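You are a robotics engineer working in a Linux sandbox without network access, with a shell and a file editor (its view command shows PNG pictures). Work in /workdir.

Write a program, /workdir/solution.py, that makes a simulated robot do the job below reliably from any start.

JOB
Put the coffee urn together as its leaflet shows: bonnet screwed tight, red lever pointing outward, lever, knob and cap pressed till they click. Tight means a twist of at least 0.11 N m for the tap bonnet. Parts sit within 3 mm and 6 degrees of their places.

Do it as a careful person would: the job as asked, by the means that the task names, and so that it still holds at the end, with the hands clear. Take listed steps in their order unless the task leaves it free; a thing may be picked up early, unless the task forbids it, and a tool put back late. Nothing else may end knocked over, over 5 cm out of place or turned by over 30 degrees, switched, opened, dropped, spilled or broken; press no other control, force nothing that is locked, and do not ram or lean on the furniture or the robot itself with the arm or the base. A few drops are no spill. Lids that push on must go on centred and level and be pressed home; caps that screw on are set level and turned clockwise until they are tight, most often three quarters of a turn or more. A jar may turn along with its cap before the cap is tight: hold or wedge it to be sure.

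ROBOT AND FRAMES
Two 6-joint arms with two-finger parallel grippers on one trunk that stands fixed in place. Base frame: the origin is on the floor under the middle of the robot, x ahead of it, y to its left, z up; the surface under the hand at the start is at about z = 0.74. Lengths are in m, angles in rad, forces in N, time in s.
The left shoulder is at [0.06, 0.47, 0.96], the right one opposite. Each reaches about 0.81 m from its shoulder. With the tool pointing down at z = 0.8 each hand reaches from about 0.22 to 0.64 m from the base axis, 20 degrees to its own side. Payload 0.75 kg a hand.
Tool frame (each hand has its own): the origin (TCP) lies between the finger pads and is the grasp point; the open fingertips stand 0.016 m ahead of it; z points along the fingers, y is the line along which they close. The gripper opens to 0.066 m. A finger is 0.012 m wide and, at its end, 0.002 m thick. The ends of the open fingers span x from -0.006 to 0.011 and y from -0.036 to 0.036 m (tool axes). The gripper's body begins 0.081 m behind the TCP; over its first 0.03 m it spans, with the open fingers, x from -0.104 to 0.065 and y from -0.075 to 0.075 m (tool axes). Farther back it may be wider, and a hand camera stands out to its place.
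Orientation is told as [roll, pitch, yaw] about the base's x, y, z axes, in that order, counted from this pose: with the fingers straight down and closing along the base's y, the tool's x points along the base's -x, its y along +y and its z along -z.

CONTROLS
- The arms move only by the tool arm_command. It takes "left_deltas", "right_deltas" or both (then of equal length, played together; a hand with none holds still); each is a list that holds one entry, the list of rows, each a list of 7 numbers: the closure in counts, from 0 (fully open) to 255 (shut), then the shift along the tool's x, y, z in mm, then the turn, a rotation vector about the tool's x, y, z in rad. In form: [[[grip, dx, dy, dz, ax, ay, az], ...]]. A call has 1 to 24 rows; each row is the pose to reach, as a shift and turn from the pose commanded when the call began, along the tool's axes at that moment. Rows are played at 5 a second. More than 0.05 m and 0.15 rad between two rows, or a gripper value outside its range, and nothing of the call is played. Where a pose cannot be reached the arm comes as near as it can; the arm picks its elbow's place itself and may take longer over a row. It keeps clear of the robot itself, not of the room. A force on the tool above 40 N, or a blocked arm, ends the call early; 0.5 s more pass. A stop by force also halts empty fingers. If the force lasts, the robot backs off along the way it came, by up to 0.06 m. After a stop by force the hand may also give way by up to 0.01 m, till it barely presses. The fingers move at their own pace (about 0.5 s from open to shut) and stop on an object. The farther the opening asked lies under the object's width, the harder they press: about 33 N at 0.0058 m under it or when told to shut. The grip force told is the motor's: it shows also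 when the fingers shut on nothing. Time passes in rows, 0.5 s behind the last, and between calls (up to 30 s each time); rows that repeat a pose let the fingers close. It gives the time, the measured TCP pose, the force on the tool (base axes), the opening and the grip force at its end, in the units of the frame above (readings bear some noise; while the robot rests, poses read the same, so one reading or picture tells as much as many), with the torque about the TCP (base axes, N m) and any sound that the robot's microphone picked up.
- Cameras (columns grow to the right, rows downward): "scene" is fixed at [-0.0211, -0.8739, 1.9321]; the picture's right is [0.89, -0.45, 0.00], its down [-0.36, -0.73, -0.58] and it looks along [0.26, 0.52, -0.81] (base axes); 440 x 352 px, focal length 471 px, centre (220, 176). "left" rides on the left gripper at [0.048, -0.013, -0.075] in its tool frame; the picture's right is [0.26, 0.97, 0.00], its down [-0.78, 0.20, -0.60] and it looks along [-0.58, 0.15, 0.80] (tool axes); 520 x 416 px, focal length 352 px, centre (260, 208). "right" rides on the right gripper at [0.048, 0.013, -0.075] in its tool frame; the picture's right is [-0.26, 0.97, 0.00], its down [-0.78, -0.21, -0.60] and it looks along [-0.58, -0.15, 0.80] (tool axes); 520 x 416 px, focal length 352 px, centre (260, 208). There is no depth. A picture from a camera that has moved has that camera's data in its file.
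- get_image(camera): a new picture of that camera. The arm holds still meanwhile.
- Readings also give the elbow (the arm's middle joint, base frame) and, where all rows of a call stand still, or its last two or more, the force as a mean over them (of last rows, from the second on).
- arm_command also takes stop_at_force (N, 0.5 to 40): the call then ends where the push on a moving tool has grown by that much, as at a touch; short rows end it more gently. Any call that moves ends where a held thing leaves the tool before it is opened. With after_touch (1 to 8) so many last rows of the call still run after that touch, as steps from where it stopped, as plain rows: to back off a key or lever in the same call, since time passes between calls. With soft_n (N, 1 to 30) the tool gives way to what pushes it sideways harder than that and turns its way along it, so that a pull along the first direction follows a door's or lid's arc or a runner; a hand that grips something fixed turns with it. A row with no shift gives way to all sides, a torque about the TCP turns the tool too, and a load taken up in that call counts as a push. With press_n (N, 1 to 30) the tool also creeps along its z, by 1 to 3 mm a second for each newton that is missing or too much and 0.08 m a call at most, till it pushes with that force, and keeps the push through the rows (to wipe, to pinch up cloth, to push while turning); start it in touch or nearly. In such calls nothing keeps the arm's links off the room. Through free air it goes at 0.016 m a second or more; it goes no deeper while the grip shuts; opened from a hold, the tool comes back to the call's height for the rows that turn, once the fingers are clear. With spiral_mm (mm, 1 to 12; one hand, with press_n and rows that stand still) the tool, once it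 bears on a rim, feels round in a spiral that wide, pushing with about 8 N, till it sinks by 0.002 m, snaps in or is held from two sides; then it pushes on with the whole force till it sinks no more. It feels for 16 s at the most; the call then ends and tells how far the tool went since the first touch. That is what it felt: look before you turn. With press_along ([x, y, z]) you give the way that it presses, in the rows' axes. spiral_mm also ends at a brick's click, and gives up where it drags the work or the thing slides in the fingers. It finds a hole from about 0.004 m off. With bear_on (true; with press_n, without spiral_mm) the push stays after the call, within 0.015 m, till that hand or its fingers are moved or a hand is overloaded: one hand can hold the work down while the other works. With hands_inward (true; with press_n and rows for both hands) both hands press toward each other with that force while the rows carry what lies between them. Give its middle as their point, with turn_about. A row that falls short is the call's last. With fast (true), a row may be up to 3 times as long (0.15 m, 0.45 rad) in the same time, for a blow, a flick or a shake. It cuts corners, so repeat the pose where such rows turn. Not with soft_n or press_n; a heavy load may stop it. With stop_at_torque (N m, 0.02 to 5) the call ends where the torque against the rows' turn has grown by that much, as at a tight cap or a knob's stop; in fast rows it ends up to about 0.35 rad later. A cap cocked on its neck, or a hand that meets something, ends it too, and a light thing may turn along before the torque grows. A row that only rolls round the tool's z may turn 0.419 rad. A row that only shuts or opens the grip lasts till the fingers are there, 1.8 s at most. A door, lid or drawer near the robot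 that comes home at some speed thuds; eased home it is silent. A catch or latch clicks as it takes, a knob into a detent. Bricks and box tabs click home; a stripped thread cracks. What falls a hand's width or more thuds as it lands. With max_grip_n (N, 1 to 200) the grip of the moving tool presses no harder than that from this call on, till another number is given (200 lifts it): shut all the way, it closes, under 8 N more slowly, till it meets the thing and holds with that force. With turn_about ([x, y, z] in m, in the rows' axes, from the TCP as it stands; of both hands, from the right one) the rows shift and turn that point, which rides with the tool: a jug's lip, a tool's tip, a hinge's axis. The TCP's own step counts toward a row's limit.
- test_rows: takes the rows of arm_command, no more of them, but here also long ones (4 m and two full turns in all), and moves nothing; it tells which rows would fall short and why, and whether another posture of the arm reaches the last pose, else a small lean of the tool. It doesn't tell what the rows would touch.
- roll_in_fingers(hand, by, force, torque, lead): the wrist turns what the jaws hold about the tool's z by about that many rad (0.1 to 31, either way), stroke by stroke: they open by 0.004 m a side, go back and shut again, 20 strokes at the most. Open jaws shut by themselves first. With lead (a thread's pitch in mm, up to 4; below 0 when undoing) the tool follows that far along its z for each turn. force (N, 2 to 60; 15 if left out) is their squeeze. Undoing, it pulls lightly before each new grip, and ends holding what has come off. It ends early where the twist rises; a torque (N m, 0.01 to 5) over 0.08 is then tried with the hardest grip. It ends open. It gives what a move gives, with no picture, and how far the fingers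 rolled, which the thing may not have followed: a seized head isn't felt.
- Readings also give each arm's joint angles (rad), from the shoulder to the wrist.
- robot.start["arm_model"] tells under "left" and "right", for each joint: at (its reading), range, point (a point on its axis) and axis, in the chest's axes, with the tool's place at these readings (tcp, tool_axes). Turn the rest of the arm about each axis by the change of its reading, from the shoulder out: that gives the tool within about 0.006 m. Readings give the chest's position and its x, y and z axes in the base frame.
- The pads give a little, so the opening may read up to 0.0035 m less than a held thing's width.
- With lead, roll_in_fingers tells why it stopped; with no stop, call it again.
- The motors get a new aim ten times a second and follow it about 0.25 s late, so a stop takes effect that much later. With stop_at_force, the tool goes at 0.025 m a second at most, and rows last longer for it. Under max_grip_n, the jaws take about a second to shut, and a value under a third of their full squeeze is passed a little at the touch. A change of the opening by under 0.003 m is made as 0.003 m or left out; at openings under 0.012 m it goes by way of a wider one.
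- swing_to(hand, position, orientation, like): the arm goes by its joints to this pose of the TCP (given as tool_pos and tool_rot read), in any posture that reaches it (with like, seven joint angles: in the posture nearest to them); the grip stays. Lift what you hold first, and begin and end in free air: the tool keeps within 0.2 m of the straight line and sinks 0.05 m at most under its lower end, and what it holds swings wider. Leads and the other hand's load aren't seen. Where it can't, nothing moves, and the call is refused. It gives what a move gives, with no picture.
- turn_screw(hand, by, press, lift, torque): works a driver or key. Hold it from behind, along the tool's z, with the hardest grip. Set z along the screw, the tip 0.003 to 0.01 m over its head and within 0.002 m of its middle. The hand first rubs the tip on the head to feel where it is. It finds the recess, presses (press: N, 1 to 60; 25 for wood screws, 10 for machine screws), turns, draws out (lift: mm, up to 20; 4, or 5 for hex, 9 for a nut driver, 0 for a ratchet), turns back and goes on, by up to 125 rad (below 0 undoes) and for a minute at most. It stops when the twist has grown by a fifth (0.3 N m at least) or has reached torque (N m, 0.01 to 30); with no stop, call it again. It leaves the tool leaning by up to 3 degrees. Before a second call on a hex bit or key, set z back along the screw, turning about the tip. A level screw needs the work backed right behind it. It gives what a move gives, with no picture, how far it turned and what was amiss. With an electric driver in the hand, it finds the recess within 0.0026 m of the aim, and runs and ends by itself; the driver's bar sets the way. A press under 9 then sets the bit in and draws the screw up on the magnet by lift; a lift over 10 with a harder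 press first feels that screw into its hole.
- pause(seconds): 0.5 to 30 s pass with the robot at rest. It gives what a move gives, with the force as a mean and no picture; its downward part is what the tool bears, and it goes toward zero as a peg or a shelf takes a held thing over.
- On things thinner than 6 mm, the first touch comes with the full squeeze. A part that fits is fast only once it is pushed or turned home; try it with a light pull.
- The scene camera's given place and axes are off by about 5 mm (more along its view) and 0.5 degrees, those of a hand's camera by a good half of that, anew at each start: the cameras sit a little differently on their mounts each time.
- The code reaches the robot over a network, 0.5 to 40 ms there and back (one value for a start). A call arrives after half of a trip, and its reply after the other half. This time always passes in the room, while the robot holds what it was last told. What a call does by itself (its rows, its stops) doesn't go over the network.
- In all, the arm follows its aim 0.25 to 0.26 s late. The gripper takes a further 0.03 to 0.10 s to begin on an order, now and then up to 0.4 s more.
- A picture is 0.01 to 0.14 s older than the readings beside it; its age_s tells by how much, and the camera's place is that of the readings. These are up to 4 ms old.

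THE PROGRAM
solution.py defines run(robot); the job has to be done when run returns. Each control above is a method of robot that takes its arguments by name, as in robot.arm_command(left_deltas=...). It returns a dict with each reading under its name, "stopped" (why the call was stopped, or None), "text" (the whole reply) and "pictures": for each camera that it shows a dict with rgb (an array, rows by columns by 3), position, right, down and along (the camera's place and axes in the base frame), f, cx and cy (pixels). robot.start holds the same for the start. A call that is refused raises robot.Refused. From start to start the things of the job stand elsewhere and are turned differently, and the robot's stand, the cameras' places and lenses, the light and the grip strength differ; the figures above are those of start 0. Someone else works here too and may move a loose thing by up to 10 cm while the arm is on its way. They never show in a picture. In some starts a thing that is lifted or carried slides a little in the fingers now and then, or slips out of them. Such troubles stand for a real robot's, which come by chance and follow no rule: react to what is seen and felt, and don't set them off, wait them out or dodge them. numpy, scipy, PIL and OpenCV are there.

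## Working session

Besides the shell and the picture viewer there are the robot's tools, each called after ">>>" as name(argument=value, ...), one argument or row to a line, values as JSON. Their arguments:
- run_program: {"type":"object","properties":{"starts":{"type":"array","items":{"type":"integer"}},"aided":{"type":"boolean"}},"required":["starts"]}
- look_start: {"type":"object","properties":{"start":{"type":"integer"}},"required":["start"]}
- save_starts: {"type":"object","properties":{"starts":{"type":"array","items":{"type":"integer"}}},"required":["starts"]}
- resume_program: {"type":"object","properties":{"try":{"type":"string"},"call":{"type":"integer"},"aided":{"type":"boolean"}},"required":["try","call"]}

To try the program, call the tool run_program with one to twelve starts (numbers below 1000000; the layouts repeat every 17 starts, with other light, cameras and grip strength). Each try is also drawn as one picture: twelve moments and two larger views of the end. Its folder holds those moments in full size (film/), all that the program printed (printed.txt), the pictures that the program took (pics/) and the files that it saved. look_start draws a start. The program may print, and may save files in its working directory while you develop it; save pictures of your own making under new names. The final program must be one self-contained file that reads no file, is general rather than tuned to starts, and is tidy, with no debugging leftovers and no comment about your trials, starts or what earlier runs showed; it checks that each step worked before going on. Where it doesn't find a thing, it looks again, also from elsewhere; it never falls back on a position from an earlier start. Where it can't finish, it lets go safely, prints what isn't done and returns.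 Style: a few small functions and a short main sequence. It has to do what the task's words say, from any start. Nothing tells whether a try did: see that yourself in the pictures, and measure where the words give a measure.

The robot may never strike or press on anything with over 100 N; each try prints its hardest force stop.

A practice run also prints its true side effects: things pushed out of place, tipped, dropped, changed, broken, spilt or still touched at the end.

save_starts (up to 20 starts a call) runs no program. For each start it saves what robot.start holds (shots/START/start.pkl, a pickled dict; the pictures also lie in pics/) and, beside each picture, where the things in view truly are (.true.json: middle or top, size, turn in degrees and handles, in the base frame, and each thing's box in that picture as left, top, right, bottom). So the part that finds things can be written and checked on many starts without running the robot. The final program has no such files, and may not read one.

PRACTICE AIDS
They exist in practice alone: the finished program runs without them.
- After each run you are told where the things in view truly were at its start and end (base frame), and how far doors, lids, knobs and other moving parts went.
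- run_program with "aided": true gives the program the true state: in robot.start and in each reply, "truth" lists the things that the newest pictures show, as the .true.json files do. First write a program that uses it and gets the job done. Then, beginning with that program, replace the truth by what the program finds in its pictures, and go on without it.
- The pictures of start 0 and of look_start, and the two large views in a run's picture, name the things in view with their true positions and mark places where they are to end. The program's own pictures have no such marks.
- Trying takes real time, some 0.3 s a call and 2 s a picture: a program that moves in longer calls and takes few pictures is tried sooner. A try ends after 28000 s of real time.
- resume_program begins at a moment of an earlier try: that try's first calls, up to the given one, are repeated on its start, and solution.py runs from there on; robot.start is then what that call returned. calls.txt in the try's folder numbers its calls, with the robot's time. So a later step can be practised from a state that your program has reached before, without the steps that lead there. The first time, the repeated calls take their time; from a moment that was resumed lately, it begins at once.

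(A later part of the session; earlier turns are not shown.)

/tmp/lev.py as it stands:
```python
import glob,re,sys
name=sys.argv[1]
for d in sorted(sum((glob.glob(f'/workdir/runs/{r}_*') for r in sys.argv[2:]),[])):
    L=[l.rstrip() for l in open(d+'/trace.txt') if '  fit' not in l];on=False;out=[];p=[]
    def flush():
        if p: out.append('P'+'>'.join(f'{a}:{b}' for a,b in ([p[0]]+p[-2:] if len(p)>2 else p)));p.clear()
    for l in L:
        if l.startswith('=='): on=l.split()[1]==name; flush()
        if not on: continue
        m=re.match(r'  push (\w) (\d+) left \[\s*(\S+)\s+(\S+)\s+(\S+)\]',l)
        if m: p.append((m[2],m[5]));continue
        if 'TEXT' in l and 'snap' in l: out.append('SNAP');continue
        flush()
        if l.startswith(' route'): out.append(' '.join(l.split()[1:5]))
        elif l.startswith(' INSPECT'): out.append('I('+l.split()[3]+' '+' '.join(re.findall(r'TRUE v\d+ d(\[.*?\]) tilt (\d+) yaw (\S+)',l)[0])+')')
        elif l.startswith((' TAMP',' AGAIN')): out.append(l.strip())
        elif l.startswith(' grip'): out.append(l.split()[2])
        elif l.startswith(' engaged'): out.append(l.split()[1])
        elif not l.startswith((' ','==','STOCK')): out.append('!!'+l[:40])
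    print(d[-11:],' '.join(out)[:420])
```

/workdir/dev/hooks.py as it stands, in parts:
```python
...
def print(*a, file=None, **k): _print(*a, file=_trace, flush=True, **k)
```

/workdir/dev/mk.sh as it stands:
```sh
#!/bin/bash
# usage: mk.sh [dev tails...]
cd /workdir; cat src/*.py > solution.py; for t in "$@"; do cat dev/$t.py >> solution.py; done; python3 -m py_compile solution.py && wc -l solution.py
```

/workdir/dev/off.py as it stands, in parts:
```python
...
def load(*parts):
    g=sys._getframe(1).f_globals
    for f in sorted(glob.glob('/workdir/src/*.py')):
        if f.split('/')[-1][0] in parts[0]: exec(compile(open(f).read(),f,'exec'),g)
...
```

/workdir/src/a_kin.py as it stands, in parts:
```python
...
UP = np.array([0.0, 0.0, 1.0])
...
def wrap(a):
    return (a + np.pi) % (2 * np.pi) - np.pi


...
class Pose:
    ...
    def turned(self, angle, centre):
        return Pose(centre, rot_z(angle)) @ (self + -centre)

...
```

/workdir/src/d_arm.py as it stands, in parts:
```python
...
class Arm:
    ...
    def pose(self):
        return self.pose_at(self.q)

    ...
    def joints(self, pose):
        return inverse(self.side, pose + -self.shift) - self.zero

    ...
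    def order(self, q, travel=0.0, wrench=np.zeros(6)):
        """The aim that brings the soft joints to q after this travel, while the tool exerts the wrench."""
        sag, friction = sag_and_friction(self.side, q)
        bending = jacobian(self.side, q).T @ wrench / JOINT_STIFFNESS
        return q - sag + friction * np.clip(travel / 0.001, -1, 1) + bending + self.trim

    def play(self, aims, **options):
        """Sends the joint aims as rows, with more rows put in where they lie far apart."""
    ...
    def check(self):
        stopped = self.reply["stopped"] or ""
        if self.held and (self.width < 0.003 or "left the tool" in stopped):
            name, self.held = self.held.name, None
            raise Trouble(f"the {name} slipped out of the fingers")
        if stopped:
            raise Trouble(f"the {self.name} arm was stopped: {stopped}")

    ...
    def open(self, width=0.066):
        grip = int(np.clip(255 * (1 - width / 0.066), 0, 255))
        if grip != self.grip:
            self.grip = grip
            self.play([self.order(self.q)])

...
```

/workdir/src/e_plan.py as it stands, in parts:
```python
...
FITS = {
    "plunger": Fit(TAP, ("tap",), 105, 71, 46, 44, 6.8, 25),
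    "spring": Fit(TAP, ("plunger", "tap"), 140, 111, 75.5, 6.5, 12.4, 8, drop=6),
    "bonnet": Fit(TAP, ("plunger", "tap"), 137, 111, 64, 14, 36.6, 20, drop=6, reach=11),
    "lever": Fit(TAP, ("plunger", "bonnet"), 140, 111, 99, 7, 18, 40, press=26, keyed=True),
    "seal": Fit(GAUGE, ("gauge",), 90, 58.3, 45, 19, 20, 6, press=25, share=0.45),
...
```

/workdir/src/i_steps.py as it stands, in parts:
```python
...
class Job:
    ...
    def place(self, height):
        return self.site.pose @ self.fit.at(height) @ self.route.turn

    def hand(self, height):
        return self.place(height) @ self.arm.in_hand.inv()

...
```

>>> run_program(
  starts=[141,144,145,147,148,149,151,156],
  aided=true,
)

```text
start 141: the program ran to its end; ended at 1263 s after 823 calls; force stops 0; side effects: none; picture: runs/029_start141/film.png
truly, at the start (base frame, m): coffee urn middle [0.536, -0.001, 0.827], turned -94.0 degrees; pump tube middle [0.323, -0.41, 0.817], turned 133.0 degrees; grounds basket middle [0.5, -0.27, 0.768], turned -90.0 degrees; water spreader middle [0.317, 0.294, 0.762], turned -91.0 degrees; urn lid middle [0.515, 0.353, 0.763], turned 55.0 degrees; tap plunger middle [0.408, -0.209, 0.777], turned 90.0 degrees; tap spring middle [0.371, -0.471, 0.748], turned 0.0 degrees; gauge seal middle [0.46, -0.51, 0.753], turned -84.0 degrees; gauge tube middle [0.455, -0.4, 0.805], turned -90.0 degrees; sight knob middle [0.27, 0.461, 0.754], turned 109.0 degrees; tap bonnet middle [0.403, -0.355, 0.761], turned 77.0 degrees; tap lever middle [0.311, -0.237, 0.754], turned -90.0 degrees; gauge cap middle [0.402, -0.256, 0.752], turned 47.0 degrees; parts tray middle [0.42, -0.315, 0.755], turned -90.0 degrees; parts tray middle [0.453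, 0.331, 0.746], turned -93.0 degrees
truly, at the end (base frame, m): coffee urn middle [0.532, -0.005, 0.827], turned -90.0 degrees; pump tube middle [0.558, 0.021, 0.851], turned -118.0 degrees; water spreader middle [0.557, 0.022, 0.905], turned -12.0 degrees; urn lid middle [0.558, 0.022, 0.927], turned 112.0 degrees; gauge seal middle [0.558, -0.103, 0.8], turned -142.0 degrees; gauge tube middle [0.558, -0.102, 0.847], turned 19.0 degrees; sight knob middle [0.558, 0.022, 0.952], turned -113.0 degrees; tap bonnet middle [0.427, 0.022, 0.821], turned 167.0 degrees; tap lever middle [0.41, 0.022, 0.849], turned -90.0 degrees; gauge cap middle [0.558, -0.102, 0.904], turned 133.0 degrees; parts tray middle [0.42, -0.315, 0.755], turned -90.0 degrees; parts tray middle [0.453, 0.331, 0.746], turned -93.0 degrees
The urn is assembled. | END t1254/1263 18:51:10

start 144: the program ran to its end; ended at 1884 s after 1133 calls; force stops 1, the hardest at 43 N; side effects: none; picture: runs/029_start144/film.png
truly, at the start (base frame, m): coffee urn middle [0.502, 0.02, 0.827], turned -108.0 degrees; pump tube middle [0.558, -0.5, 0.813], turned -57.0 degrees; grounds basket middle [0.5, -0.27, 0.768], turned -90.0 degrees; water spreader middle [0.39, 0.286, 0.761], turned -72.0 degrees; urn lid middle [0.515, 0.397, 0.763], turned -72.0 degrees; tap plunger middle [0.312, -0.197, 0.777], turned -152.0 degrees; tap spring middle [0.451, -0.438, 0.752], turned -63.0 degrees; gauge seal middle [0.614, -0.397, 0.749], turned 106.0 degrees; gauge tube middle [0.455, -0.4, 0.805], turned -90.0 degrees; sight knob middle [0.36, 0.389, 0.758], turned -173.0 degrees; tap bonnet middle [0.304, -0.354, 0.761], turned 70.0 degrees; tap lever middle [0.311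, -0.237, 0.754], turned -90.0 degrees; gauge cap middle [0.383, -0.285, 0.752], turned -165.0 degrees; parts tray middle [0.42, -0.315, 0.755], turned -90.0 degrees; parts tray middle [0.461, 0.364, 0.746], turned -72.0 degrees
truly, at the end (base frame, m): coffee urn middle [0.495, 0.015, 0.827], turned -104.0 degrees; water spreader middle [0.527, 0.035, 0.905], turned 23.0 degrees; urn lid middle [0.527, 0.036, 0.927], turned -29.0 degrees; gauge seal middle [0.498, -0.087, 0.8], turned 98.0 degrees; gauge tube middle [0.498, -0.087, 0.847], turned -42.0 degrees; sight knob middle [0.527, 0.036, 0.952], turned -101.0 degrees; tap bonnet middle [0.399, 0.065, 0.821], turned -31.0 degrees; tap lever middle [0.383, 0.069, 0.849], turned -105.0 degrees; gauge cap middle [0.498, -0.087, 0.904], turned 161.0 degrees; parts tray middle [0.419, -0.315, 0.755], turned -90.0 degrees; parts tray middle [0.461, 0.364, 0.746], turned -72.0 degrees
seal: the seal is not where it was | The urn is assembled. | END t1878/1884 19:03:40

start 145: the program ran to its end; ended at 1548 s after 1005 calls; force stops 0; side effects: none; picture: runs/029_start145/film.png
truly, at the start (base frame, m): coffee urn middle [0.508, -0.015, 0.827], turned -109.0 degrees; pump tube middle [0.587, -0.388, 0.817], turned -175.0 degrees; grounds basket middle [0.532, -0.284, 0.768], turned -176.0 degrees; water spreader middle [0.378, 0.263, 0.761], turned -90.0 degrees; urn lid middle [0.532, 0.33, 0.763], turned -90.0 degrees; tap plunger middle [0.44, -0.235, 0.777], turned -90.0 degrees; tap spring middle [0.356, -0.246, 0.752], turned -172.0 degrees; gauge seal middle [0.65, -0.327, 0.753], turned 151.0 degrees; gauge tube middle [0.505, -0.4, 0.805], turned -90.0 degrees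; sight knob middle [0.421, 0.465, 0.754], turned -135.0 degrees; tap bonnet middle [0.434, -0.502, 0.757], turned 3.0 degrees; tap lever middle [0.294, -0.402, 0.748], turned -7.0 degrees; gauge cap middle [0.439, -0.358, 0.752], turned -60.0 degrees; parts tray middle [0.47, 0.315, 0.746], turned -90.0 degrees; parts tray middle [0.47, -0.315, 0.755], turned -90.0 degrees
truly, at the end (base frame, m): coffee urn middle [0.501, -0.019, 0.827], turned -104.0 degrees; water spreader middle [0.532, 0.0, 0.905], turned 7.0 degrees; urn lid middle [0.533, 0.001, 0.927], turned -38.0 degrees; gauge seal middle [0.504, -0.121, 0.8], turned -126.0 degrees; gauge tube middle [0.504, -0.121, 0.847], turned -47.0 degrees; sight knob middle [0.533, 0.001, 0.952], turned -73.0 degrees; tap bonnet middle [0.406, 0.032, 0.821], turned -79.0 degrees; tap lever middle [0.39, 0.036, 0.849], turned -104.0 degrees; gauge cap middle [0.504, -0.121, 0.904], turned -100.0 degrees; parts tray middle [0.47, 0.315, 0.746], turned -90.0 degrees; parts tray middle [0.469, -0.316, 0.755], turned -90.0 degrees
The urn is assembled. | END t1541/1548 18:57:33

start 147: the program ran to its end; ended at 1474 s after 969 calls; force stops 0; side effects: none; picture: runs/029_start147/film.png
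truly, at the start (base frame, m): coffee urn middle [0.496, 0.014, 0.827], turned -107.0 degrees; pump tube middle [0.57, -0.385, 0.817], turned -90.0 degrees; grounds basket middle [0.55, -0.27, 0.768], turned -90.0 degrees; water spreader middle [0.365, 0.327, 0.762], turned 178.0 degrees; urn lid middle [0.566, 0.377, 0.763], turned -89.0 degrees; tap plunger middle [0.645, -0.229, 0.773], turned 57.0 degrees; tap spring middle [0.397, -0.364, 0.752], turned 60.0 degrees; gauge seal middle [0.444, -0.419, 0.757], turned 153.0 degrees; gauge tube middle [0.505, -0.4, 0.805], turned -90.0 degrees; sight knob middle [0.424, 0.459, 0.758], turned -156.0 degrees; tap bonnet middle [0.528, -0.486, 0.757], turned 80.0 degrees; tap lever middle [0.351, -0.221, 0.752], turned 79.0 degrees; gauge cap middle [0.422, -0.281, 0.752], turned -127.0 degrees; parts tray middle [0.47, -0.315, 0.755], turned -90.0 degrees; parts tray middle [0.504, 0.362, 0.746], turned -89.0 degrees
truly, at the end (base frame, m): coffee urn middle [0.492, 0.009, 0.827], turned -103.0 degrees; water spreader middle [0.522, 0.028, 0.905], turned 58.0 degrees; urn lid middle [0.523, 0.029, 0.927], turned -179.0 degrees; gauge seal middle [0.495, -0.092, 0.8], turned 145.0 degrees; gauge tube middle [0.495, -0.092, 0.847], turned -41.0 degrees; sight knob middle [0.523, 0.029, 0.952], turned 59.0 degrees; tap bonnet middle [0.395, 0.059, 0.821], turned 38.0 degrees; tap lever middle [0.379, 0.063, 0.849], turned -104.0 degrees; gauge cap middle [0.495, -0.092, 0.904], turned -67.0 degrees; parts tray middle [0.47, -0.315, 0.755], turned -90.0 degrees; parts tray middle [0.504, 0.362, 0.746], turned -89.0 degrees
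The urn is assembled. | END t1468/1474 18:55:12

start 148: the program ran to its end; ended at 1819 s after 1138 calls; force stops 0; side effects: none; picture: runs/029_start148/film.png
truly, at the start (base frame, m): coffee urn middle [0.547, 0.093, 0.827], turned -89.0 degrees; pump tube middle [0.554, -0.34, 0.817], turned -73.0 degrees; grounds basket middle [0.5, -0.22, 0.768], turned -90.0 degrees; water spreader middle [0.295, 0.35, 0.762], turned 25.0 degrees; urn lid middle [0.494, 0.423, 0.763], turned -80.0 degrees; tap plunger middle [0.39, -0.185, 0.777], turned -90.0 degrees; tap spring middle [0.303, -0.308, 0.752], turned 45.0 degrees; gauge seal middle [0.596, -0.277, 0.753], turned 52.0 degrees; gauge tube middle [0.455, -0.35, 0.805], turned -90.0 degrees; sight knob middle [0.269, 0.517, 0.756], turned 117.0 degrees; tap bonnet middle [0.294, -0.374, 0.761], turned 111.0 degrees; tap lever middle [0.311, -0.187, 0.754], turned -90.0 degrees; gauge cap middle [0.475, -0.385, 0.752], turned 156.0 degrees; parts tray middle [0.42, -0.265, 0.755], turned -90.0 degrees
truly, at the end (base frame, m): coffee urn middle [0.553, 0.086, 0.827], turned -84.0 degrees; water spreader middle [0.578, 0.114, 0.905], turned -85.0 degrees; urn lid middle [0.578, 0.116, 0.927], turned 156.0 degrees; gauge seal middle [0.59, -0.009, 0.8], turned 104.0 degrees; gauge tube middle [0.59, -0.009, 0.847], turned 24.0 degrees; sight knob middle [0.578, 0.116, 0.952], turned -29.0 degrees; tap bonnet middle [0.446, 0.102, 0.821], turned 37.0 degrees; tap lever middle [0.43, 0.101, 0.849], turned -86.0 degrees; gauge cap middle [0.59, -0.009, 0.904], turned -173.0 degrees; parts tray middle [0.435, 0.397, 0.746], turned -80.0 degrees; parts tray middle [0.419, -0.266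, 0.755], turned -90.0 degrees
The urn is assembled. | END t1813/1819 19:01:35

start 149: the program ran to its end; ended at 1466 s after 934 calls; force stops 0; side effects: none; picture: runs/029_start149/film.png
truly, at the start (base frame, m): coffee urn middle [0.556, 0.036, 0.827], turned -89.0 degrees; pump tube middle [0.648, -0.453, 0.813], turned -124.0 degrees; grounds basket middle [0.537, -0.251, 0.768], turned -89.0 degrees; water spreader middle [0.362, 0.357, 0.762], turned 168.0 degrees; urn lid middle [0.589, 0.384, 0.764], turned 8.0 degrees; tap plunger middle [0.298, -0.222, 0.773], turned 107.0 degrees; tap spring middle [0.621, -0.369, 0.752], turned -16.0 degrees; gauge seal middle [0.465, -0.372, 0.757], turned 146.0 degrees; gauge tube middle [0.505, -0.35, 0.805], turned -90.0 degrees; sight knob middle [0.371, 0.476, 0.758], turned 11.0 degrees; tap bonnet middle [0.433, -0.281, 0.761], turned 172.0 degrees; tap lever middle [0.33, -0.154, 0.754], turned -88.0 degrees; gauge cap middle [0.405, -0.451, 0.748], turned 175.0 degrees; parts tray middle [0.508, 0.381, 0.746], turned -94.0 degrees; parts tray middle [0.47, -0.265, 0.755], turned -90.0 degrees
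truly, at the end (base frame, m): coffee urn middle [0.554, 0.034, 0.827], turned -87.0 degrees; water spreader middle [0.58, 0.06, 0.905], turned 36.0 degrees; urn lid middle [0.578, 0.062, 0.927], turned 36.0 degrees; gauge seal middle [0.587, -0.062, 0.8], turned 117.0 degrees; gauge tube middle [0.587, -0.062, 0.847], turned -132.0 degrees; sight knob middle [0.578, 0.062, 0.952], turned -141.0 degrees; tap bonnet middle [0.448, 0.054, 0.821], turned -94.0 degrees; tap lever middle [0.431, 0.053, 0.849], turned -87.0 degrees; gauge cap middle [0.587, -0.062, 0.904], turned 108.0 degrees; parts tray middle [0.508, 0.381, 0.746], turned -94.0 degrees; parts tray middle [0.47, -0.265, 0.755], turned -90.0 degrees
The urn is assembled. | END t1460/1466 18:54:18

start 151: the program ran to its end; ended at 1484 s after 946 calls; force stops 0; side effects: none; picture: runs/029_start151/film.png
truly, at the start (base frame, m): coffee urn middle [0.55, -0.011, 0.827], turned -104.0 degrees; pump tube middle [0.376, -0.341, 0.817], turned 72.0 degrees; grounds basket middle [0.55, -0.27, 0.768], turned -90.0 degrees; water spreader middle [0.394, 0.332, 0.762], turned 56.0 degrees; urn lid middle [0.576, 0.348, 0.763], turned -93.0 degrees; tap plunger middle [0.353, -0.214, 0.777], turned -97.0 degrees; tap spring middle [0.458, -0.427, 0.752], turned -1.0 degrees; gauge seal middle [0.425, -0.479, 0.749], turned 9.0 degrees; gauge tube middle [0.505, -0.4, 0.805], turned -90.0 degrees; sight knob middle [0.422, 0.453, 0.758], turned -126.0 degrees; tap bonnet middle [0.341, -0.415, 0.761], turned 114.0 degrees; tap lever middle [0.314, -0.181, 0.754], turned 4.0 degrees; gauge cap middle [0.492, -0.357, 0.752], turned 52.0 degrees; parts tray middle [0.513,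 0.337, 0.746], turned -93.0 degrees; parts tray middle [0.47, -0.315, 0.755], turned -90.0 degrees
truly, at the end (base frame, m): coffee urn middle [0.544, -0.018, 0.827], turned -99.0 degrees; water spreader middle [0.575, 0.004, 0.905], turned -64.0 degrees; urn lid middle [0.575, 0.004, 0.927], turned -174.0 degrees; gauge seal middle [0.556, -0.119, 0.8], turned 118.0 degrees; gauge tube middle [0.556, -0.118, 0.847], turned -88.0 degrees; sight knob middle [0.575, 0.004, 0.952], turned 94.0 degrees; tap bonnet middle [0.445, 0.025, 0.821], turned 7.0 degrees; tap lever middle [0.428, 0.028, 0.849], turned -100.0 degrees; gauge cap middle [0.556, -0.118, 0.904], turned -18.0 degrees; parts tray middle [0.47, -0.315, 0.755], turned -90.0 degrees; parts tray middle [0.513, 0.337, 0.746], turned -93.0 degrees
The urn is assembled. | END t1477/1484 18:56:04

start 156: the program ran to its end; ended at 1447 s after 938 calls; force stops 0; side effects: none; picture: runs/029_start156/film.png
truly, at the start (base frame, m): coffee urn middle [0.518, -0.118, 0.827], turned -72.0 degrees; pump tube middle [0.551, -0.486, 0.817], turned 40.0 degrees; grounds basket middle [0.5, -0.37, 0.768], turned -90.0 degrees; water spreader middle [0.36, 0.175, 0.761], turned -82.0 degrees; urn lid middle [0.503, 0.263, 0.763], turned -82.0 degrees; tap plunger middle [0.39, -0.335, 0.777], turned -90.0 degrees; gauge seal middle [0.367, -0.392, 0.757], turned 71.0 degrees; gauge tube middle [0.455, -0.5, 0.805], turned -90.0 degrees; sight knob middle [0.345, 0.28, 0.758], turned -87.0 degrees; tap bonnet middle [0.308, -0.587, 0.757], turned 134.0 degrees; tap lever middle [0.254, -0.32, 0.753], turned -80.0 degrees; gauge cap middle [0.389, -0.521, 0.752], turned 160.0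 degrees; parts tray middle [0.42, -0.415, 0.755], turned -90.0 degrees; parts tray middle [0.444, 0.24, 0.746], turned -82.0 degrees
truly, at the end (base frame, m): coffee urn middle [0.517, -0.119, 0.827], turned -73.0 degrees; urn lid middle [0.534, -0.085, 0.927], turned -26.0 degrees; gauge seal middle [0.571, -0.205, 0.8], turned -126.0 degrees; gauge tube middle [0.571, -0.205, 0.847], turned 1.0 degrees; sight knob middle [0.534, -0.085, 0.952], turned 38.0 degrees; tap bonnet middle [0.409, -0.124, 0.821], turned 76.0 degrees; tap lever middle [0.393, -0.129, 0.849], turned -73.0 degrees; gauge cap middle [0.571, -0.205, 0.904], turned 104.0 degrees; parts tray middle [0.42, -0.415, 0.755], turned -90.0 degrees; parts tray middle [0.444, 0.24, 0.746], turned -82.0 degrees
seal: the seal is not where it was | The urn is assembled. | END t1439/1447 18:55:29
```

```bash
cd /workdir; cp -r src /tmp/src_029; for d in runs/029_*; do echo "# $d"; grep -v "  fit" $d/trace.txt | grep -E "jump|TEXT|MOVED|AGAIN|TAMP|STOCK|^[a-z]|EXAM" | grep -v "heard: snap" | cut -c1-210; done
```

```text
# runs/029_start141
STOCK t55/97 18:28:11 missing [] []
# runs/029_start144
STOCK t60/102 18:27:45 missing [] []
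  MOVED plunger v71->v72 [-3.0 -4.0  0.0] to [400.0  65.0 819.0] tilt 0
  MOVED spring v71->v72 [-3.0 -4.0  0.0] to [400.0  65.0 824.0] tilt 0
  MOVED bonnet v71->v72 [-4.0 -5.0  0.0] to [399.0  65.0 821.0] tilt 0
  TEXT 770.1 stopped in row 3 (left hand): the force on the tool passed its limit at 43 N (the readings are from after the stop); the commanded pose is now the measured one ['stopped in row 3 (left hand): the f
 TAMP
 EXAM seal v95 q0.53 lean 89/90 at [266.0 -20.0 750.0] err [-1.0 -1.0  1.0] tv95
  MOVED seal v96->v97 [  4.0 -11.0   0.0] to [271.0 -30.0 749.0] tilt 90
  MOVED seal v97->v98 [ 31.0 -73.0   0.0] to [ 302.0 -103.0  749.0] tilt 90
seal: the seal is not where it was
STOCK t992/1035 18:45:49 missing [] []
 EXAM seal v120 q0.57 lean 89/90 at [ 301.0 -103.0  751.0] err [-1.0 -0.0  2.0] tv120
 EXAM seal v125 q0.70 lean 2/180 at [268.0 -18.0 753.0] err [-0.0 -0.0  0.0] tv125
 TAMP
 AGAIN
# runs/029_start145
STOCK t56/98 18:28:55 missing [] []
 AGAIN
 AGAIN
# runs/029_start147
STOCK t54/97 18:27:14 missing [] []
 AGAIN
# runs/029_start148
STOCK t56/98 18:28:27 missing [] []
 AGAIN
  MOVED plunger v90->v91 [ 2.0 -5.0  0.0] to [446.0 103.0 819.0] tilt 0
# runs/029_start149
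STOCK t55/97 18:27:42 missing [] []
# runs/029_start151
STOCK t59/101 18:27:57 missing [] []
 EXAM seal v94 q0.69 lean 1/0 at [317.0 -57.0 755.0] err [-1.0  1.0  2.0] tv94
# runs/029_start156
STOCK t55/97 18:28:53 missing [] []
  MOVED seal v86->v87 [-1.0 70.0 -1.0] to [ 365.0 -318.0  757.0] tilt 0
seal: the seal is not where it was
STOCK t740/782 18:41:14 missing [] []
 EXAM seal v109 q0.68 lean 1/0 at [ 368.0 -318.0  758.0] err [3.0 0.0 1.0] tv109
```

```bash
cd /workdir; for s in 144 156; do awk '/^== seal/,/^== tube/' runs/029_start$s/trace.txt | grep -v "  fit\|push [rl]" | cut -c1-200; echo; done; python3 /tmp/lev.py lever 029; python3 /tmp/lev.py knob 029; python3 /tmp/lev.py cap 029; grep -h "screwed" runs/029_*/trace.txt
```

```text
== seal t721/817 18:40:41
 route right c6.1 tilt -80 [258.0 -11.0 750.0]
  expect seal v91 0.68
  expect seal v92 0.66
 grip w17.0 g4.7
  hold err [-0.5 -0.5  0.6] lean 90/90 w14.8
 lowered r left [-0.7  1.0  2.8] F [-3.2 -3.2  0.1]
  expect seal v95 0.53
 EXAM seal v95 q0.53 lean 89/90 at [266.0 -20.0 750.0] err [-1.0 -1.0  1.0] tv95
 route right c3.7 tilt 50 [268.0 -20.0 740.0]
  MOVED seal v96->v97 [  4.0 -11.0   0.0] to [271.0 -30.0 749.0] tilt 90
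  expect seal v97 0.59
  MOVED seal v97->v98 [ 31.0 -73.0   0.0] to [ 302.0 -103.0  749.0] tilt 90
  expect seal v98 0.02
seal: the seal is not where it was
STOCK t992/1035 18:45:49 missing [] []
== seal t992/1035 18:45:49
  expect seal v120 0.57
 EXAM seal v120 q0.57 lean 89/90 at [ 301.0 -103.0  751.0] err [-1.0 -0.0  2.0] tv120
 route right c4.8 tilt 60 [269.0 -22.0 741.0]
  expect seal v121 0.57
  expect seal v122 0.53
 grip w14.8 g5.2
  hold err [ 0.9 -1.9  0.4] lean 10/170 w14.8
 lowered r left [0.7 0.4 1.3] F [-1.3 -0.8  0.6]
  expect seal v125 0.70
 EXAM seal v125 q0.70 lean 2/180 at [268.0 -18.0 753.0] err [-0.0 -0.0  0.0] tv125
 route right c0.7 tilt 20 None
  expect urn v128 0.52
  expect seal v129 0.71
  expect seal v130 0.64
 grip w15.5 g5.3
  hold err [-0.8 -0.4  1.3] lean 0/179 w15.5
  hold err [-0.7 -0.1  1.2] lean 0/180 w15.5
 lowered r left [ 0.7  1.0 15.3] F [1.0 2.3 1.9]
 engaged h56.3 lat [0.9 1.2]
  expect urn v135 0.65
 lowered l left [ 0.5 -0.1 11.6] F [-2.2  0.5  0.1]
  expect urn v137 0.59
 INSPECT seal True 0.16 d[ 0.3  0.3 -0.2] lean 0.3 yaw 0 fast False TRUE v137 d[-0.6  0.2  1.8] tilt 179 yaw -158 urn [527.0  34.0] -104.0 0
== tube t1246/1234 18:50:08

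== seal t671/97 18:39:19
 route right c0.9 tilt 30 None
  expect urn v85 0.56
  expect seal v86 0.68
  MOVED seal v86->v87 [-1.0 70.0 -1.0] to [ 365.0 -318.0  757.0] tilt 0
  expect seal v87 0.02
seal: the seal is not where it was
STOCK t740/782 18:41:14 missing [] []
== seal t740/782 18:41:14
  expect seal v109 0.68
 EXAM seal v109 q0.68 lean 1/0 at [ 368.0 -318.0  758.0] err [3.0 0.0 1.0] tv109
 route right c0.9 tilt 30 None
  expect urn v112 0.51
  expect seal v113 0.71
  expect seal v114 0.68
 grip w15.5 g5.7
  hold err [ 3.2 -0.8  0.2] lean 1/0 w15.5
  hold err [ 3.0 -1.3  0.0] lean 1/1 w15.5
 lowered r left [ 0.8 -0.5 13.3] F [-1.9 -0.2 -1.1]
 engaged h54.3 lat [ 0.8 -0.5]
  expect urn v119 0.65
 lowered l left [-0.6 -1.2 10.3] F [ 1.6 -2.7  1.4]
  expect urn v121 0.56
 INSPECT seal True 0.21 d[-0.5  0.4 -0.0] lean 0.4 yaw -0 fast False TRUE v121 d[0.5 0.0 1.8] tilt 2 yaw -53 urn [535.0 -86.0] -73.0 0
== tube t923/910 18:44:28

29_start141 right c1.1 tilt 20 g30.2 h100.3 SNAP P2:7.1>7:6.8>10:5.7 I(0.23 [-0.5  1.1  0.1] 0 1)
29_start144 right c1.9 tilt -10 g30.5 left c0.5 tilt 0 g30.0 h99.6 P2:6.1>21:2.7>23:2.7 P26:3.6 I(0.38 [ 0.7  0.9 -1.9] 9 0) TAMP SNAP P2:9.4>9:5.9>11:6.0 I(0.29 [-0.3  0.7  0.1] 0 -1)
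29_start145 right c2.9 tilt -10 g33.2 left c0.4 tilt 10 g33.4 h99.0 SNAP P2:5.1>7:4.6>9:3.6 I(0.10 [-1.3  0.4  0.1] 0 0)
29_start147 right c2.1 tilt 0 g33.3 left c0.4 tilt 10 g32.7 h102.0 SNAP P2:8.6>8:8.6>10:7.6 I(0.17 [ 0.9 -0.0  0.1] 0 0)
29_start148 right c2.1 tilt 10 g32.6 left c0.4 tilt 0 g32.7 h98.2 SNAP P2:5.2>8:4.0>9:3.7 I(0.29 [0.2 0.2 0.1] 0 -1)
29_start149 right c2.4 tilt 10 g33.7 left c0.5 tilt 10 g32.7 h100.4 SNAP P2:7.3>7:6.9>10:6.3 I(0.09 [-0.2  0.6  0.1] 0 0)
29_start151 right c0.9 tilt 20 g33.4 h99.5 SNAP P2:6.5>10:4.8>12:3.8 I(0.31 [-0.2 -1.3  0.1] 0 -1)
29_start156 right c1.9 tilt -20 g33.0 right c0.5 tilt 0 g33.0 h100.4 SNAP P2:7.4>5:7.4>8:6.5 I(0.12 [-0.5 -0.7  0.1] 0 0)
29_start141 left c1.9 tilt -40 g30.3 h197.5 SNAP P2:6.3>8:6.2>11:5.9 I(0.10 [ 1.0 -1.0  0.1] 0 -23) !!The urn is assembled. !!END t1254/1263 18:51:10
29_start144 left c0.7 tilt 30 g30.3 h197.7 SNAP P2:6.6>14:6.3>16:5.4 I(0.20 [ 1.0 -2.1  0.1] 0 3) !!The urn is assembled. !!END t1878/1884 19:03:40
29_start145 left c0.9 tilt 40 g32.6 h197.5 SNAP P2:6.4>8:6.2>11:5.3 I(0.19 [ 0.8 -1.1  0.1] 0 31) !!The urn is assembled. !!END t1541/1548 18:57:33
29_start147 left c0.6 tilt 30 g32.6 h201.7 SNAP P2:7.7>13:5.6>15:4.6 I(0.15 [ 1.3 -0.5  0.1] 0 162) !!The urn is assembled. !!END t1468/1474 18:55:12
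29_start148 left c0.8 tilt 30 g33.1 h197.3 SNAP P2:6.4>9:6.8>12:5.9 I(0.20 [-1.0 -1.2  0.1] 0 55) !!The urn is assembled. !!END t1813/1819 19:01:35
29_start149 left c1.0 tilt 40 g33.3 h197.5 SNAP P2:6.4>8:6.6>11:5.7 I(0.20 [ 1.6 -0.7  0.1] 0 -54) !!The urn is assembled. !!END t1460/1466 18:54:18
29_start151 left c1.1 tilt 40 g32.5 h197.7 SNAP P2:6.4>14:6.7>17:6.3 I(0.24 [-0.2 -0.6  0.1] 0 -167) !!The urn is assembled. !!END t1477/1484 18:56:04
29_start156 left c1.8 tilt 50 g32.8 h197.1 SNAP P2:5.8>11:5.6>13:5.0 I(0.20 [ 0.8 -1.5  0.1] 0 111) !!The urn is assembled. !!END t1439/1447 18:55:29
29_start141 right c0.6 tilt 20 g29.5 h157.5 SNAP P2:7.3>5:7.1>8:5.7 I(0.17 [ 1.0 -1.0 -0.5] 0 -137)
29_start144 right c0.4 tilt 10 g30.0 h158.4 P2:8.4>11:4.2>12:4.2 I(0.58 [-0.6  0.2  1.5] 0 -97) TAMP P5:11.5>10:11.5 SNAP P2:8.0>10:7.2>12:6.6 I(0.11 [-0.6  0.2 -0.5] 0 -95)
29_start145 right c0.3 tilt 10 g33.0 h159.9 SNAP P2:8.9>6:8.5>9:8.3 I(0.03 [-0.6  0.2 -0.5] 0 4)
29_start147 right c0.3 tilt 10 g33.5 h161.0 SNAP P2:8.6>9:3.8>12:2.6 I(0.23 [-0.3 -0.7 -0.5] 0 37)
29_start148 right c3.0 tilt 10 g32.8 right c1.3 tilt 40 g32.8 h157.2 SNAP P2:6.6>4:6.5>7:5.6 I(0.14 [ 0.1  0.3 -0.5] 0 -89)
29_start149 right c0.8 tilt 30 g33.1 h159.2 SNAP P2:7.6>8:7.0>11:5.9 I(0.10 [-0.9 -0.4 -0.5] 0 -165)
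29_start151 right c0.4 tilt 20 g32.4 h158.6 SNAP P2:8.4>10:8.0>12:7.0 I(0.16 [-0.5 -1.1 -0.5] 0 81)
29_start156 right c0.4 tilt 10 g32.9 h158.7 SNAP P2:8.7>7:7.6>9:6.9 I(0.21 [ 0.5  0.0 -0.5] 0 177)
 screwed h63.4 [ 1 -4 -3  4 -2 -2 -6 -7 -9  1  5 -4  3  2  5 -1  2  2  4 -3  7 25 25] True
 screwed h63.8 [-11  -5 -15  -8  -6  -2  -8 -11  -9  -4   3  -2  -5   0  -2  -7  -5   0   3  -1  16   9] True
 screwed h64.8 [-10  -1  -2  -1  -7  -3  -2  -2  -8  11   4   5   3   5   7   8   6   4   7   5   9  55  23] True
 screwed h64.6 [ -6 -22  -3  -9  -3   0  -4  -1   1  -2   0  -1   6  -1   0  -1   1   0   0  -1   8  34  37] True
 screwed h65.0 [ 4  7  5  4  8  3  7  4  9  4  4  2  3  2  1  4  2 -2  3  3  9 14 10 16 16 10 11 15 11 12 14 40 13  7 14 10] False
 screwed h63.6 [ 4  7  5  4  8  3  7  4  9  4  4  2  3  2  1  4  2 -2  3  3  9 14 10 16 16 10 11 15 11 12 14 40 13  7 14 10  8 38 36] True
 screwed h63.4 [-4 -3 -2 -5  0  3  2 -6  2  8  2  0  2  1 -3  4  3  4  9  1 12 38 43] True
 screwed h64.4 [  5 -11   1  -1  -6  -7  -6  -7  -6   1   1   2   2  -2   2  -4   1  -1   5   3   7  10  13  15  14  13  13  11  14  10  15  16  22] True
 screwed h62.9 [-2 -2 -7 -8 -3 -6 -4 -6 -1  5  7  4  3  5  0 -3  6  5  3  0 13 12 18 19] True
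```

```bash
cd /workdir/dev; cat > t46.py <<'E'
# true bonnet turn per stroke
from rl import *
import re
for d in sorted(sum((glob.glob(f'/workdir/runs/{r}*/log.pkl') for r in sys.argv[1:]),[])):
    L=pickle.load(open(d,'rb'));V=[f['view'] for f in L['fits'] if f['tag']=='follow']
    if not V: continue
    V=[V[0]-1]+V+[V[-1]+1,V[-1]+2];Y=[]
    for i in V:
        T={t['name']:t for t in L['views'][i]['truth'] or []}
        if 'tap bonnet' in T and 'coffee urn' in T: Y.append((T['tap bonnet']['yaw']-T['coffee urn']['yaw'],T['coffee urn']['yaw']))
    Y=np.array(Y);D=-((np.diff(Y[:,0])+180)%360-180)
    txt=open(d.replace('log.pkl','trace.txt')).read();tw=re.findall(r'screwed h\S+ \[(.*?)\]',txt)[-1].split()
    b=txt[txt.index('== bonnet'):txt.index('== lever')] if '== lever' in txt else '';g=re.findall(r'grip w(\S+) g(\S+)',b)
    print(d.split('/')[-2][-3:],'tot',D.sum(),'turn',D[18:].astype(int).tolist(),'urn',Y[-1,1]-Y[0,1],'tw',' '.join(tw[18:]),'med',np.median(list(map(int,tw[:20]))),g[-2:],re.findall(r'tilt (\S+) None',b)[-1:])
E
python3 t46.py 027 028 029
```

```text
124 tot 1094.0 turn [51, 52, 52, 34, 0, 0] urn 0.0 tw -1 0 1 50 40 med 1.0 [('36.7', '18.1'), ('37.0', '18.1')] ['30']
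125 tot 1081.0 turn [50, 51, 52, 33, 0, 0, 0] urn -1.0 tw 0 -1 1 30 8 33 med 1.0 [('37.1', '18.1'), ('37.1', '18.1')] ['20']
126 tot 1090.0 turn [52, 52, 51, 23, 0, 0, 0] urn -1.0 tw -2 2 7 16 13 16 med 0.0 [('36.3', '17.5'), ('36.3', '17.1')] ['20']
127 tot 1083.0 turn [54, 51, 50, 14, 0, 0] urn 4.0 tw -6 1 10 40 47 med -3.5 [('36.1', '17.3'), ('37.1', '18.2')] ['40']
128 tot 1083.0 turn [49, 53, 52, 15, 0, 0, 0, 0] urn 8.0 tw 5 -1 9 13 11 9 12 med 1.5 [('36.2', '17.1'), ('36.4', '20.1')] ['40']
129 tot 1081.0 turn [54, 52, 49, 14, 0] urn 2.0 tw 2 3 16 -4 med -1.0 [('37.1', '18.2'), ('35.8', '18.3')] ['20']
130 tot 1101.0 turn [52, 52, 52, 22, 0, 0] urn 3.0 tw -4 3 6 30 31 med -1.0 [('36.9', '18.5'), ('37.1', '17.6')] ['40']
131 tot 1083.0 turn [52, 51, 51, 27, 0, 0, 0, -1, 0, 0, 0, 0, 1, 0] urn 1.0 tw 7 6 5 10 49 45 18 36 48 21 20 19 18 47 48 med 7.0 [('36.5', '17.3'), ('36.5', '17.3')] ['20']
132 tot 1095.0 turn [53, 51, 52, 24, 0, 0] urn 4.0 tw 3 5 8 31 35 med -0.5 [('37.1', '18.4'), ('36.8', '18.0')] ['30']
139 tot 1089.0 turn [52, 52, 51, 25, 0, 0] urn -1.0 tw 1 2 8 45 39 med -1.0 [('36.7', '16.1'), ('37.1', '16.6')] ['20']
143 tot 1105.0 turn [51, 52, 53, 29, 1, 0] urn 3.0 tw -4 0 2 41 -9 med -1.5 [('37.1', '17.5'), ('37.1', '17.9')] ['20']
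141 tot 1084.0 turn [52, 52, 52, 19, -1, 0] urn 3.0 tw 4 -3 7 25 25 med 0.0 [('36.5', '17.1'), ('36.7', '17.9')] ['30']
144 tot 1081.0 turn [52, 53, 52, 8, 0] urn 5.0 tw 3 -1 16 9 med -5.0 [('37.0', '17.1'), ('36.6', '17.3')] ['40']
145 tot 1081.0 turn [52, 51, 51, 15, 1, 0] urn 4.0 tw 7 5 9 55 23 med 3.5 [('36.0', '17.8'), ('37.2', '18.5')] ['40']
147 tot 1079.0 turn [52, 53, 49, 11, 0, 0] urn 3.0 tw 0 -1 8 34 37 med -1.0 [('36.4', '17.7'), ('36.4', '18.3')] ['40']
148 tot 1074.0 turn [51, 54, 51, 18, 0, 0, 0, 0, 0, 0, 0, 0, 0, 0, 0, 0, 0, 0, 0, 0, -1, 0] urn 4.0 tw 3 3 9 14 10 16 16 10 11 15 11 12 14 40 13 7 14 10 8 38 36 med 4.0 [('36.6', '18.4'), ('36.6', '18.2')] ['20']
149 tot 1081.0 turn [51, 53, 52, 10, 0, 0] urn 2.0 tw 9 1 12 38 43 med 1.5 [('36.9', '18.0'), ('36.9', '19.1')] ['30']
151 tot 1074.0 turn [51, 52, 54, 7, 0, 0, 0, 0, 0, 0, 0, 0, 0, 0, 0, 0] urn 5.0 tw 5 3 7 10 13 15 14 13 13 11 14 10 15 16 22 med 0.0 [('36.6', '18.6'), ('36.5', '18.7')] ['40']
156 tot 1082.0 turn [52, 52, 53, 12, 1, 0, 0] urn -1.0 tw 3 0 13 12 18 19 med -0.5 [('36.2', '18.6'), ('36.2', '17.8')] ['20']
```

```bash
cd /workdir; cat > dev/phases.py <<'E'


# ===== dev: twist along the strokes
for _n in list(FITS)[3:]: pass
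_stroke1 = stroke
def stroke(job, hand, start, end, press):
    if end > start or len(job.twists) < 17: return _stroke1(job, hand, start, end, press)
    A = np.linspace(start, end, 9); T = []
    for a, b in zip(A, A[1:]):
        arm = job.arm; q = arm.joints(hand.turned(b, job.place(0).p))
        arm.play([arm.order(q, q - arm.joints(hand.turned(a, job.place(0).p)), np.r_[-press * UP, 0, 0, 0])] * 4); arm.check()
        T.append((arm.reply[f"{arm.name}_wrist_torque"][2], 10 * wrap(arm.pose.yaw - hand.yaw - b), arm.width * 10))
    T = np.round(np.array(T) * 100).astype(int); print('PHASE', len(job.twists), T[:, 0].tolist(), T[:, 1].tolist(), T[:, 2].tolist())
    return 0.0 if len(job.twists) < 24 else 1.0
_fit_part = fit_part
def fit_part(cell, name, again):
    if name in ('plunger', 'spring', 'bonnet'): _fit_part(cell, name, again)
E
dev/mk.sh hooks tr phases
```

```text
2054 solution.py
```

>>> run_program(
  starts=[148,151,126,128],
  aided=true,
)

```text
start 148: the program ran to its end; ended at 796 s after 499 calls; force stops 0; side effects: none; picture: runs/030_start148/film.png
truly, at the start (base frame, m): coffee urn middle [0.547, 0.093, 0.827], turned -89.0 degrees; pump tube middle [0.554, -0.34, 0.817], turned -73.0 degrees; grounds basket middle [0.5, -0.22, 0.768], turned -90.0 degrees; water spreader middle [0.295, 0.35, 0.762], turned 25.0 degrees; urn lid middle [0.494, 0.423, 0.763], turned -80.0 degrees; tap plunger middle [0.39, -0.185, 0.777], turned -90.0 degrees; tap spring middle [0.303, -0.308, 0.752], turned 45.0 degrees; gauge seal middle [0.596, -0.277, 0.753], turned 52.0 degrees; gauge tube middle [0.455, -0.35, 0.805], turned -90.0 degrees; sight knob middle [0.269, 0.517, 0.756], turned 117.0 degrees; tap bonnet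 middle [0.294, -0.374, 0.761], turned 111.0 degrees; tap lever middle [0.311, -0.187, 0.754], turned -90.0 degrees; gauge cap middle [0.475, -0.385, 0.752], turned 156.0 degrees; parts tray middle [0.42, -0.265, 0.755], turned -90.0 degrees
truly, at the end (base frame, m): coffee urn middle [0.55, 0.089, 0.827], turned -87.0 degrees; pump tube middle [0.554, -0.34, 0.817], turned -73.0 degrees; grounds basket middle [0.5, -0.22, 0.768], turned -90.0 degrees; water spreader middle [0.295, 0.35, 0.762], turned 25.0 degrees; urn lid middle [0.494, 0.423, 0.763], turned -80.0 degrees; tap plunger middle [0.444, 0.11, 0.819], turned 29.0 degrees; gauge seal middle [0.596, -0.277, 0.753], turned 52.0 degrees; gauge tube middle [0.455, -0.35, 0.805], turned -90.0 degrees; sight knob middle [0.269, 0.517, 0.756], turned 117.0 degrees; tap bonnet middle [0.444, 0.109, 0.821], turned 18.0 degrees; tap lever middle [0.311, -0.187, 0.754], turned -90.0 degrees; gauge cap middle [0.475, -0.385, 0.752], turned 156.0 degrees; parts tray middle [0.435, 0.397, 0.746], turned -80.0 degrees; parts tray middle [0.42, -0.265, 0.755], turned -90.0 degrees
, 36, 37, 37, 36, 36, 37] | PHASE 24 [24, 32, 56, 51, 31, 44, 23, 19] [16, 23, 53, 43, 26, 29, 5, 11] [37, 36, 36, 37, 36, 36, 34, 32] | PHASE 25 [26, 26, 18, 7, 36, 40, 52, 34] [30, 28, 15, 9, 35, 54, 52, 41] [37, 37, 37, 36, 36, 36, 37, 37] | PHASE 26 [18, 41, 51, 41, 23, 14, 45, 40] [19, 28, 55, 49, 29, 13, 47, 48] [37, 36, 37, 37, 37, 36, 36, 37] | The urn is assembled. | END t786/796 21:37:19

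start 151: the program ran to its end; ended at 717 s after 461 calls; force stops 0; side effects: none; picture: runs/030_start151/film.png
truly, at the start (base frame, m): coffee urn middle [0.55, -0.011, 0.827], turned -104.0 degrees; pump tube middle [0.376, -0.341, 0.817], turned 72.0 degrees; grounds basket middle [0.55, -0.27, 0.768], turned -90.0 degrees; water spreader middle [0.394, 0.332, 0.762], turned 56.0 degrees; urn lid middle [0.576, 0.348, 0.763], turned -93.0 degrees; tap plunger middle [0.353, -0.214, 0.777], turned -97.0 degrees; tap spring middle [0.458, -0.427, 0.752], turned -1.0 degrees; gauge seal middle [0.425, -0.479, 0.749], turned 9.0 degrees; gauge tube middle [0.505, -0.4, 0.805], turned -90.0 degrees; sight knob middle [0.422, 0.453, 0.758], turned -126.0 degrees; tap bonnet middle [0.341, -0.415, 0.761], turned 114.0 degrees; tap lever middle [0.314, -0.181, 0.754], turned 4.0 degrees; gauge cap middle [0.492, -0.357, 0.752], turned 52.0 degrees; parts tray middle [0.513, 0.337, 0.746], turned -93.0 degrees; parts tray middle [0.47, -0.315, 0.755], turned -90.0 degrees
truly, at the end (base frame, m): coffee urn middle [0.542, -0.019, 0.827], turned -96.0 degrees; pump tube middle [0.376, -0.341, 0.817], turned 72.0 degrees; grounds basket middle [0.55, -0.27, 0.768], turned -90.0 degrees; water spreader middle [0.394, 0.332, 0.762], turned 56.0 degrees; urn lid middle [0.576, 0.348, 0.763], turned -93.0 degrees; gauge seal middle [0.425, -0.479, 0.749], turned 9.0 degrees; gauge tube middle [0.505, -0.4, 0.805], turned -90.0 degrees; tap bonnet middle [0.44, 0.018, 0.821], turned -4.0 degrees; tap lever middle [0.314, -0.181, 0.754], turned 4.0 degrees; gauge cap middle [0.492, -0.357, 0.752], turned 52.0 degrees; parts tray middle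 [0.47, -0.315, 0.755], turned -90.0 degrees; parts tray middle [0.513, 0.337, 0.746], turned -93.0 degrees
36, 37, 37, 37, 36, 36, 37] | PHASE 23 [22, 50, 46, 40, 31, 22, 67, 51] [1, 34, 29, 25, 15, 5, 39, 24] [36, 36, 37, 37, 37, 36, 36, 37] | PHASE 24 [22, 55, 55, 16, 45, 22, 36, 22] [2, 29, 36, 8, 15, -1, -2, 1] [36, 36, 37, 36, 36, 35, 34, 33] | PHASE 25 [37, 39, 46, 28, 44, 21, 37, 30] [14, 26, 34, 6, 20, -10, -3, -3] [36, 36, 36, 36, 35, 34, 33, 33] | The urn is assembled. | END t717/711 21:35:53

start 126: the program ran to its end; ended at 745 s after 468 calls; force stops 0; side effects: none; picture: runs/030_start126/film.png
truly, at the start (base frame, m): coffee urn middle [0.531, -0.044, 0.827], turned -92.0 degrees; pump tube middle [0.349, -0.468, 0.817], turned -1.0 degrees; grounds basket middle [0.481, -0.314, 0.768], turned -4.0 degrees; water spreader middle [0.342, 0.245, 0.761], turned -96.0 degrees; urn lid middle [0.503, 0.294, 0.763], turned -96.0 degrees; tap plunger middle [0.246, -0.483, 0.773], turned -143.0 degrees; tap spring middle [0.428, -0.531, 0.748], turned -157.0 degrees; gauge seal middle [0.411, -0.455, 0.757], turned -177.0 degrees; gauge tube middle [0.455, -0.45, 0.805], turned -90.0 degrees; sight knob middle [0.328, 0.383, 0.758], turned 22.0 degrees; tap bonnet middle [0.561, -0.543, 0.757], turned -123.0 degrees; tap lever middle [0.251, -0.249, 0.753], turned 49.0 degrees; gauge cap middle [0.286, -0.442, 0.752], turned 178.0 degrees; parts tray middle [0.42, -0.365, 0.755], turned -90.0 degrees; parts tray middle [0.439, 0.286, 0.746], turned -96.0 degrees
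truly, at the end (base frame, m): coffee urn middle [0.528, -0.044, 0.827], turned -93.0 degrees; pump tube middle [0.349, -0.468, 0.817], turned -1.0 degrees; grounds basket middle [0.481, -0.314, 0.768], turned -4.0 degrees; water spreader middle [0.342, 0.245, 0.761], turned -96.0 degrees; urn lid middle [0.503, 0.294, 0.763], turned -96.0 degrees; gauge seal middle [0.411, -0.455, 0.757], turned -177.0 degrees; gauge tube middle [0.455, -0.45, 0.805], turned -90.0 degrees; sight knob middle [0.328, 0.383, 0.758], turned 22.0 degrees; tap bonnet middle [0.424, -0.012, 0.821], turned -155.0 degrees; tap lever middle [0.251, -0.249, 0.753], turned 49.0 degrees; gauge cap middle [0.286, -0.442, 0.752], turned 178.0 degrees; parts tray middle [0.42, -0.365, 0.755], turned -90.0 degrees; parts tray middle [0.439, 0.286, 0.746], turned -96.0 degrees
37, 37, 36, 36, 37, 37, 37] | PHASE 23 [34, 21, 22, 7, 35, 35, 27, 15] [43, 27, 20, 6, 47, 39, 27, 17] [36, 37, 37, 36, 36, 37, 37, 37] | PHASE 24 [30, 29, 21, 9, 44, 39, 29, 22] [41, 32, 13, 9, 39, 37, 25, 15] [37, 37, 37, 36, 36, 37, 37, 37] | PHASE 25 [30, 28, 21, 14, 41, 40, 25, 23] [38, 25, 20, 2, 45, 40, 19, 19] [37, 37, 37, 36, 36, 37, 37, 37] | The urn is assembled. | END t745/739 21:36:15

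start 128: the program ran to its end; ended at 732 s after 460 calls; force stops 0; side effects: none; picture: runs/030_start128/film.png
truly, at the start (base frame, m): coffee urn middle [0.508, -0.015, 0.827], turned -109.0 degrees; pump tube middle [0.587, -0.388, 0.817], turned -175.0 degrees; grounds basket middle [0.532, -0.284, 0.768], turned -176.0 degrees; water spreader middle [0.378, 0.263, 0.761], turned -90.0 degrees; urn lid middle [0.532, 0.33, 0.763], turned -90.0 degrees; tap plunger middle [0.44, -0.235, 0.777], turned -90.0 degrees; tap spring middle [0.356, -0.246, 0.752], turned -172.0 degrees; gauge seal middle [0.65, -0.327, 0.753], turned 151.0 degrees; gauge tube middle [0.505, -0.4, 0.805], turned -90.0 degrees; sight knob middle [0.421, 0.465, 0.754], turned -135.0 degrees; tap bonnet middle [0.434, -0.502, 0.757], turned 3.0 degrees; tap lever middle [0.294, -0.402, 0.748], turned -7.0 degrees; gauge cap middle [0.439, -0.358, 0.752], turned -60.0 degrees; parts tray middle [0.47, 0.315, 0.746], turned -90.0 degrees; parts tray middle [0.47, -0.315, 0.755], turned -90.0 degrees
truly, at the end (base frame, m): coffee urn middle [0.501, -0.022, 0.827], turned -102.0 degrees; pump tube middle [0.587, -0.388, 0.817], turned -175.0 degrees; grounds basket middle [0.532, -0.284, 0.768], turned -176.0 degrees; water spreader middle [0.378, 0.263, 0.761], turned -90.0 degrees; urn lid middle [0.532, 0.33, 0.763], turned -90.0 degrees; gauge seal middle [0.65, -0.327, 0.753], turned 151.0 degrees; gauge tube middle [0.505, -0.4, 0.805], turned -90.0 degrees; sight knob middle [0.421, 0.465, 0.754], turned -135.0 degrees; tap bonnet middle [0.404, 0.025, 0.821], turned -92.0 degrees; tap lever middle [0.294, -0.402, 0.748], turned -7.0 degrees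; gauge cap middle [0.439, -0.358, 0.752], turned -60.0 degrees; parts tray middle [0.47, 0.315, 0.746], turned -90.0 degrees; parts tray middle [0.47, -0.315, 0.755], turned -90.0 degrees
7, 37, 37, 36, 37, 37, 37] | PHASE 23 [44, 38, 27, 17, 41, 56, 53, 32] [35, 17, 21, 1, 15, 31, 31, -8] [36, 37, 37, 36, 36, 36, 37, 36] | PHASE 24 [41, 53, 22, 38, 8, 12, 38, 31] [35, 37, 5, 11, -8, -3, 4, -8] [36, 37, 36, 36, 35, 34, 34, 33] | PHASE 25 [50, 27, 27, 24, 29, 65, 47, 19] [33, 17, 25, 11, 12, 34, 31, -4] [36, 37, 37, 36, 36, 36, 37, 36] | The urn is assembled. | END t732/726 21:36:45
```

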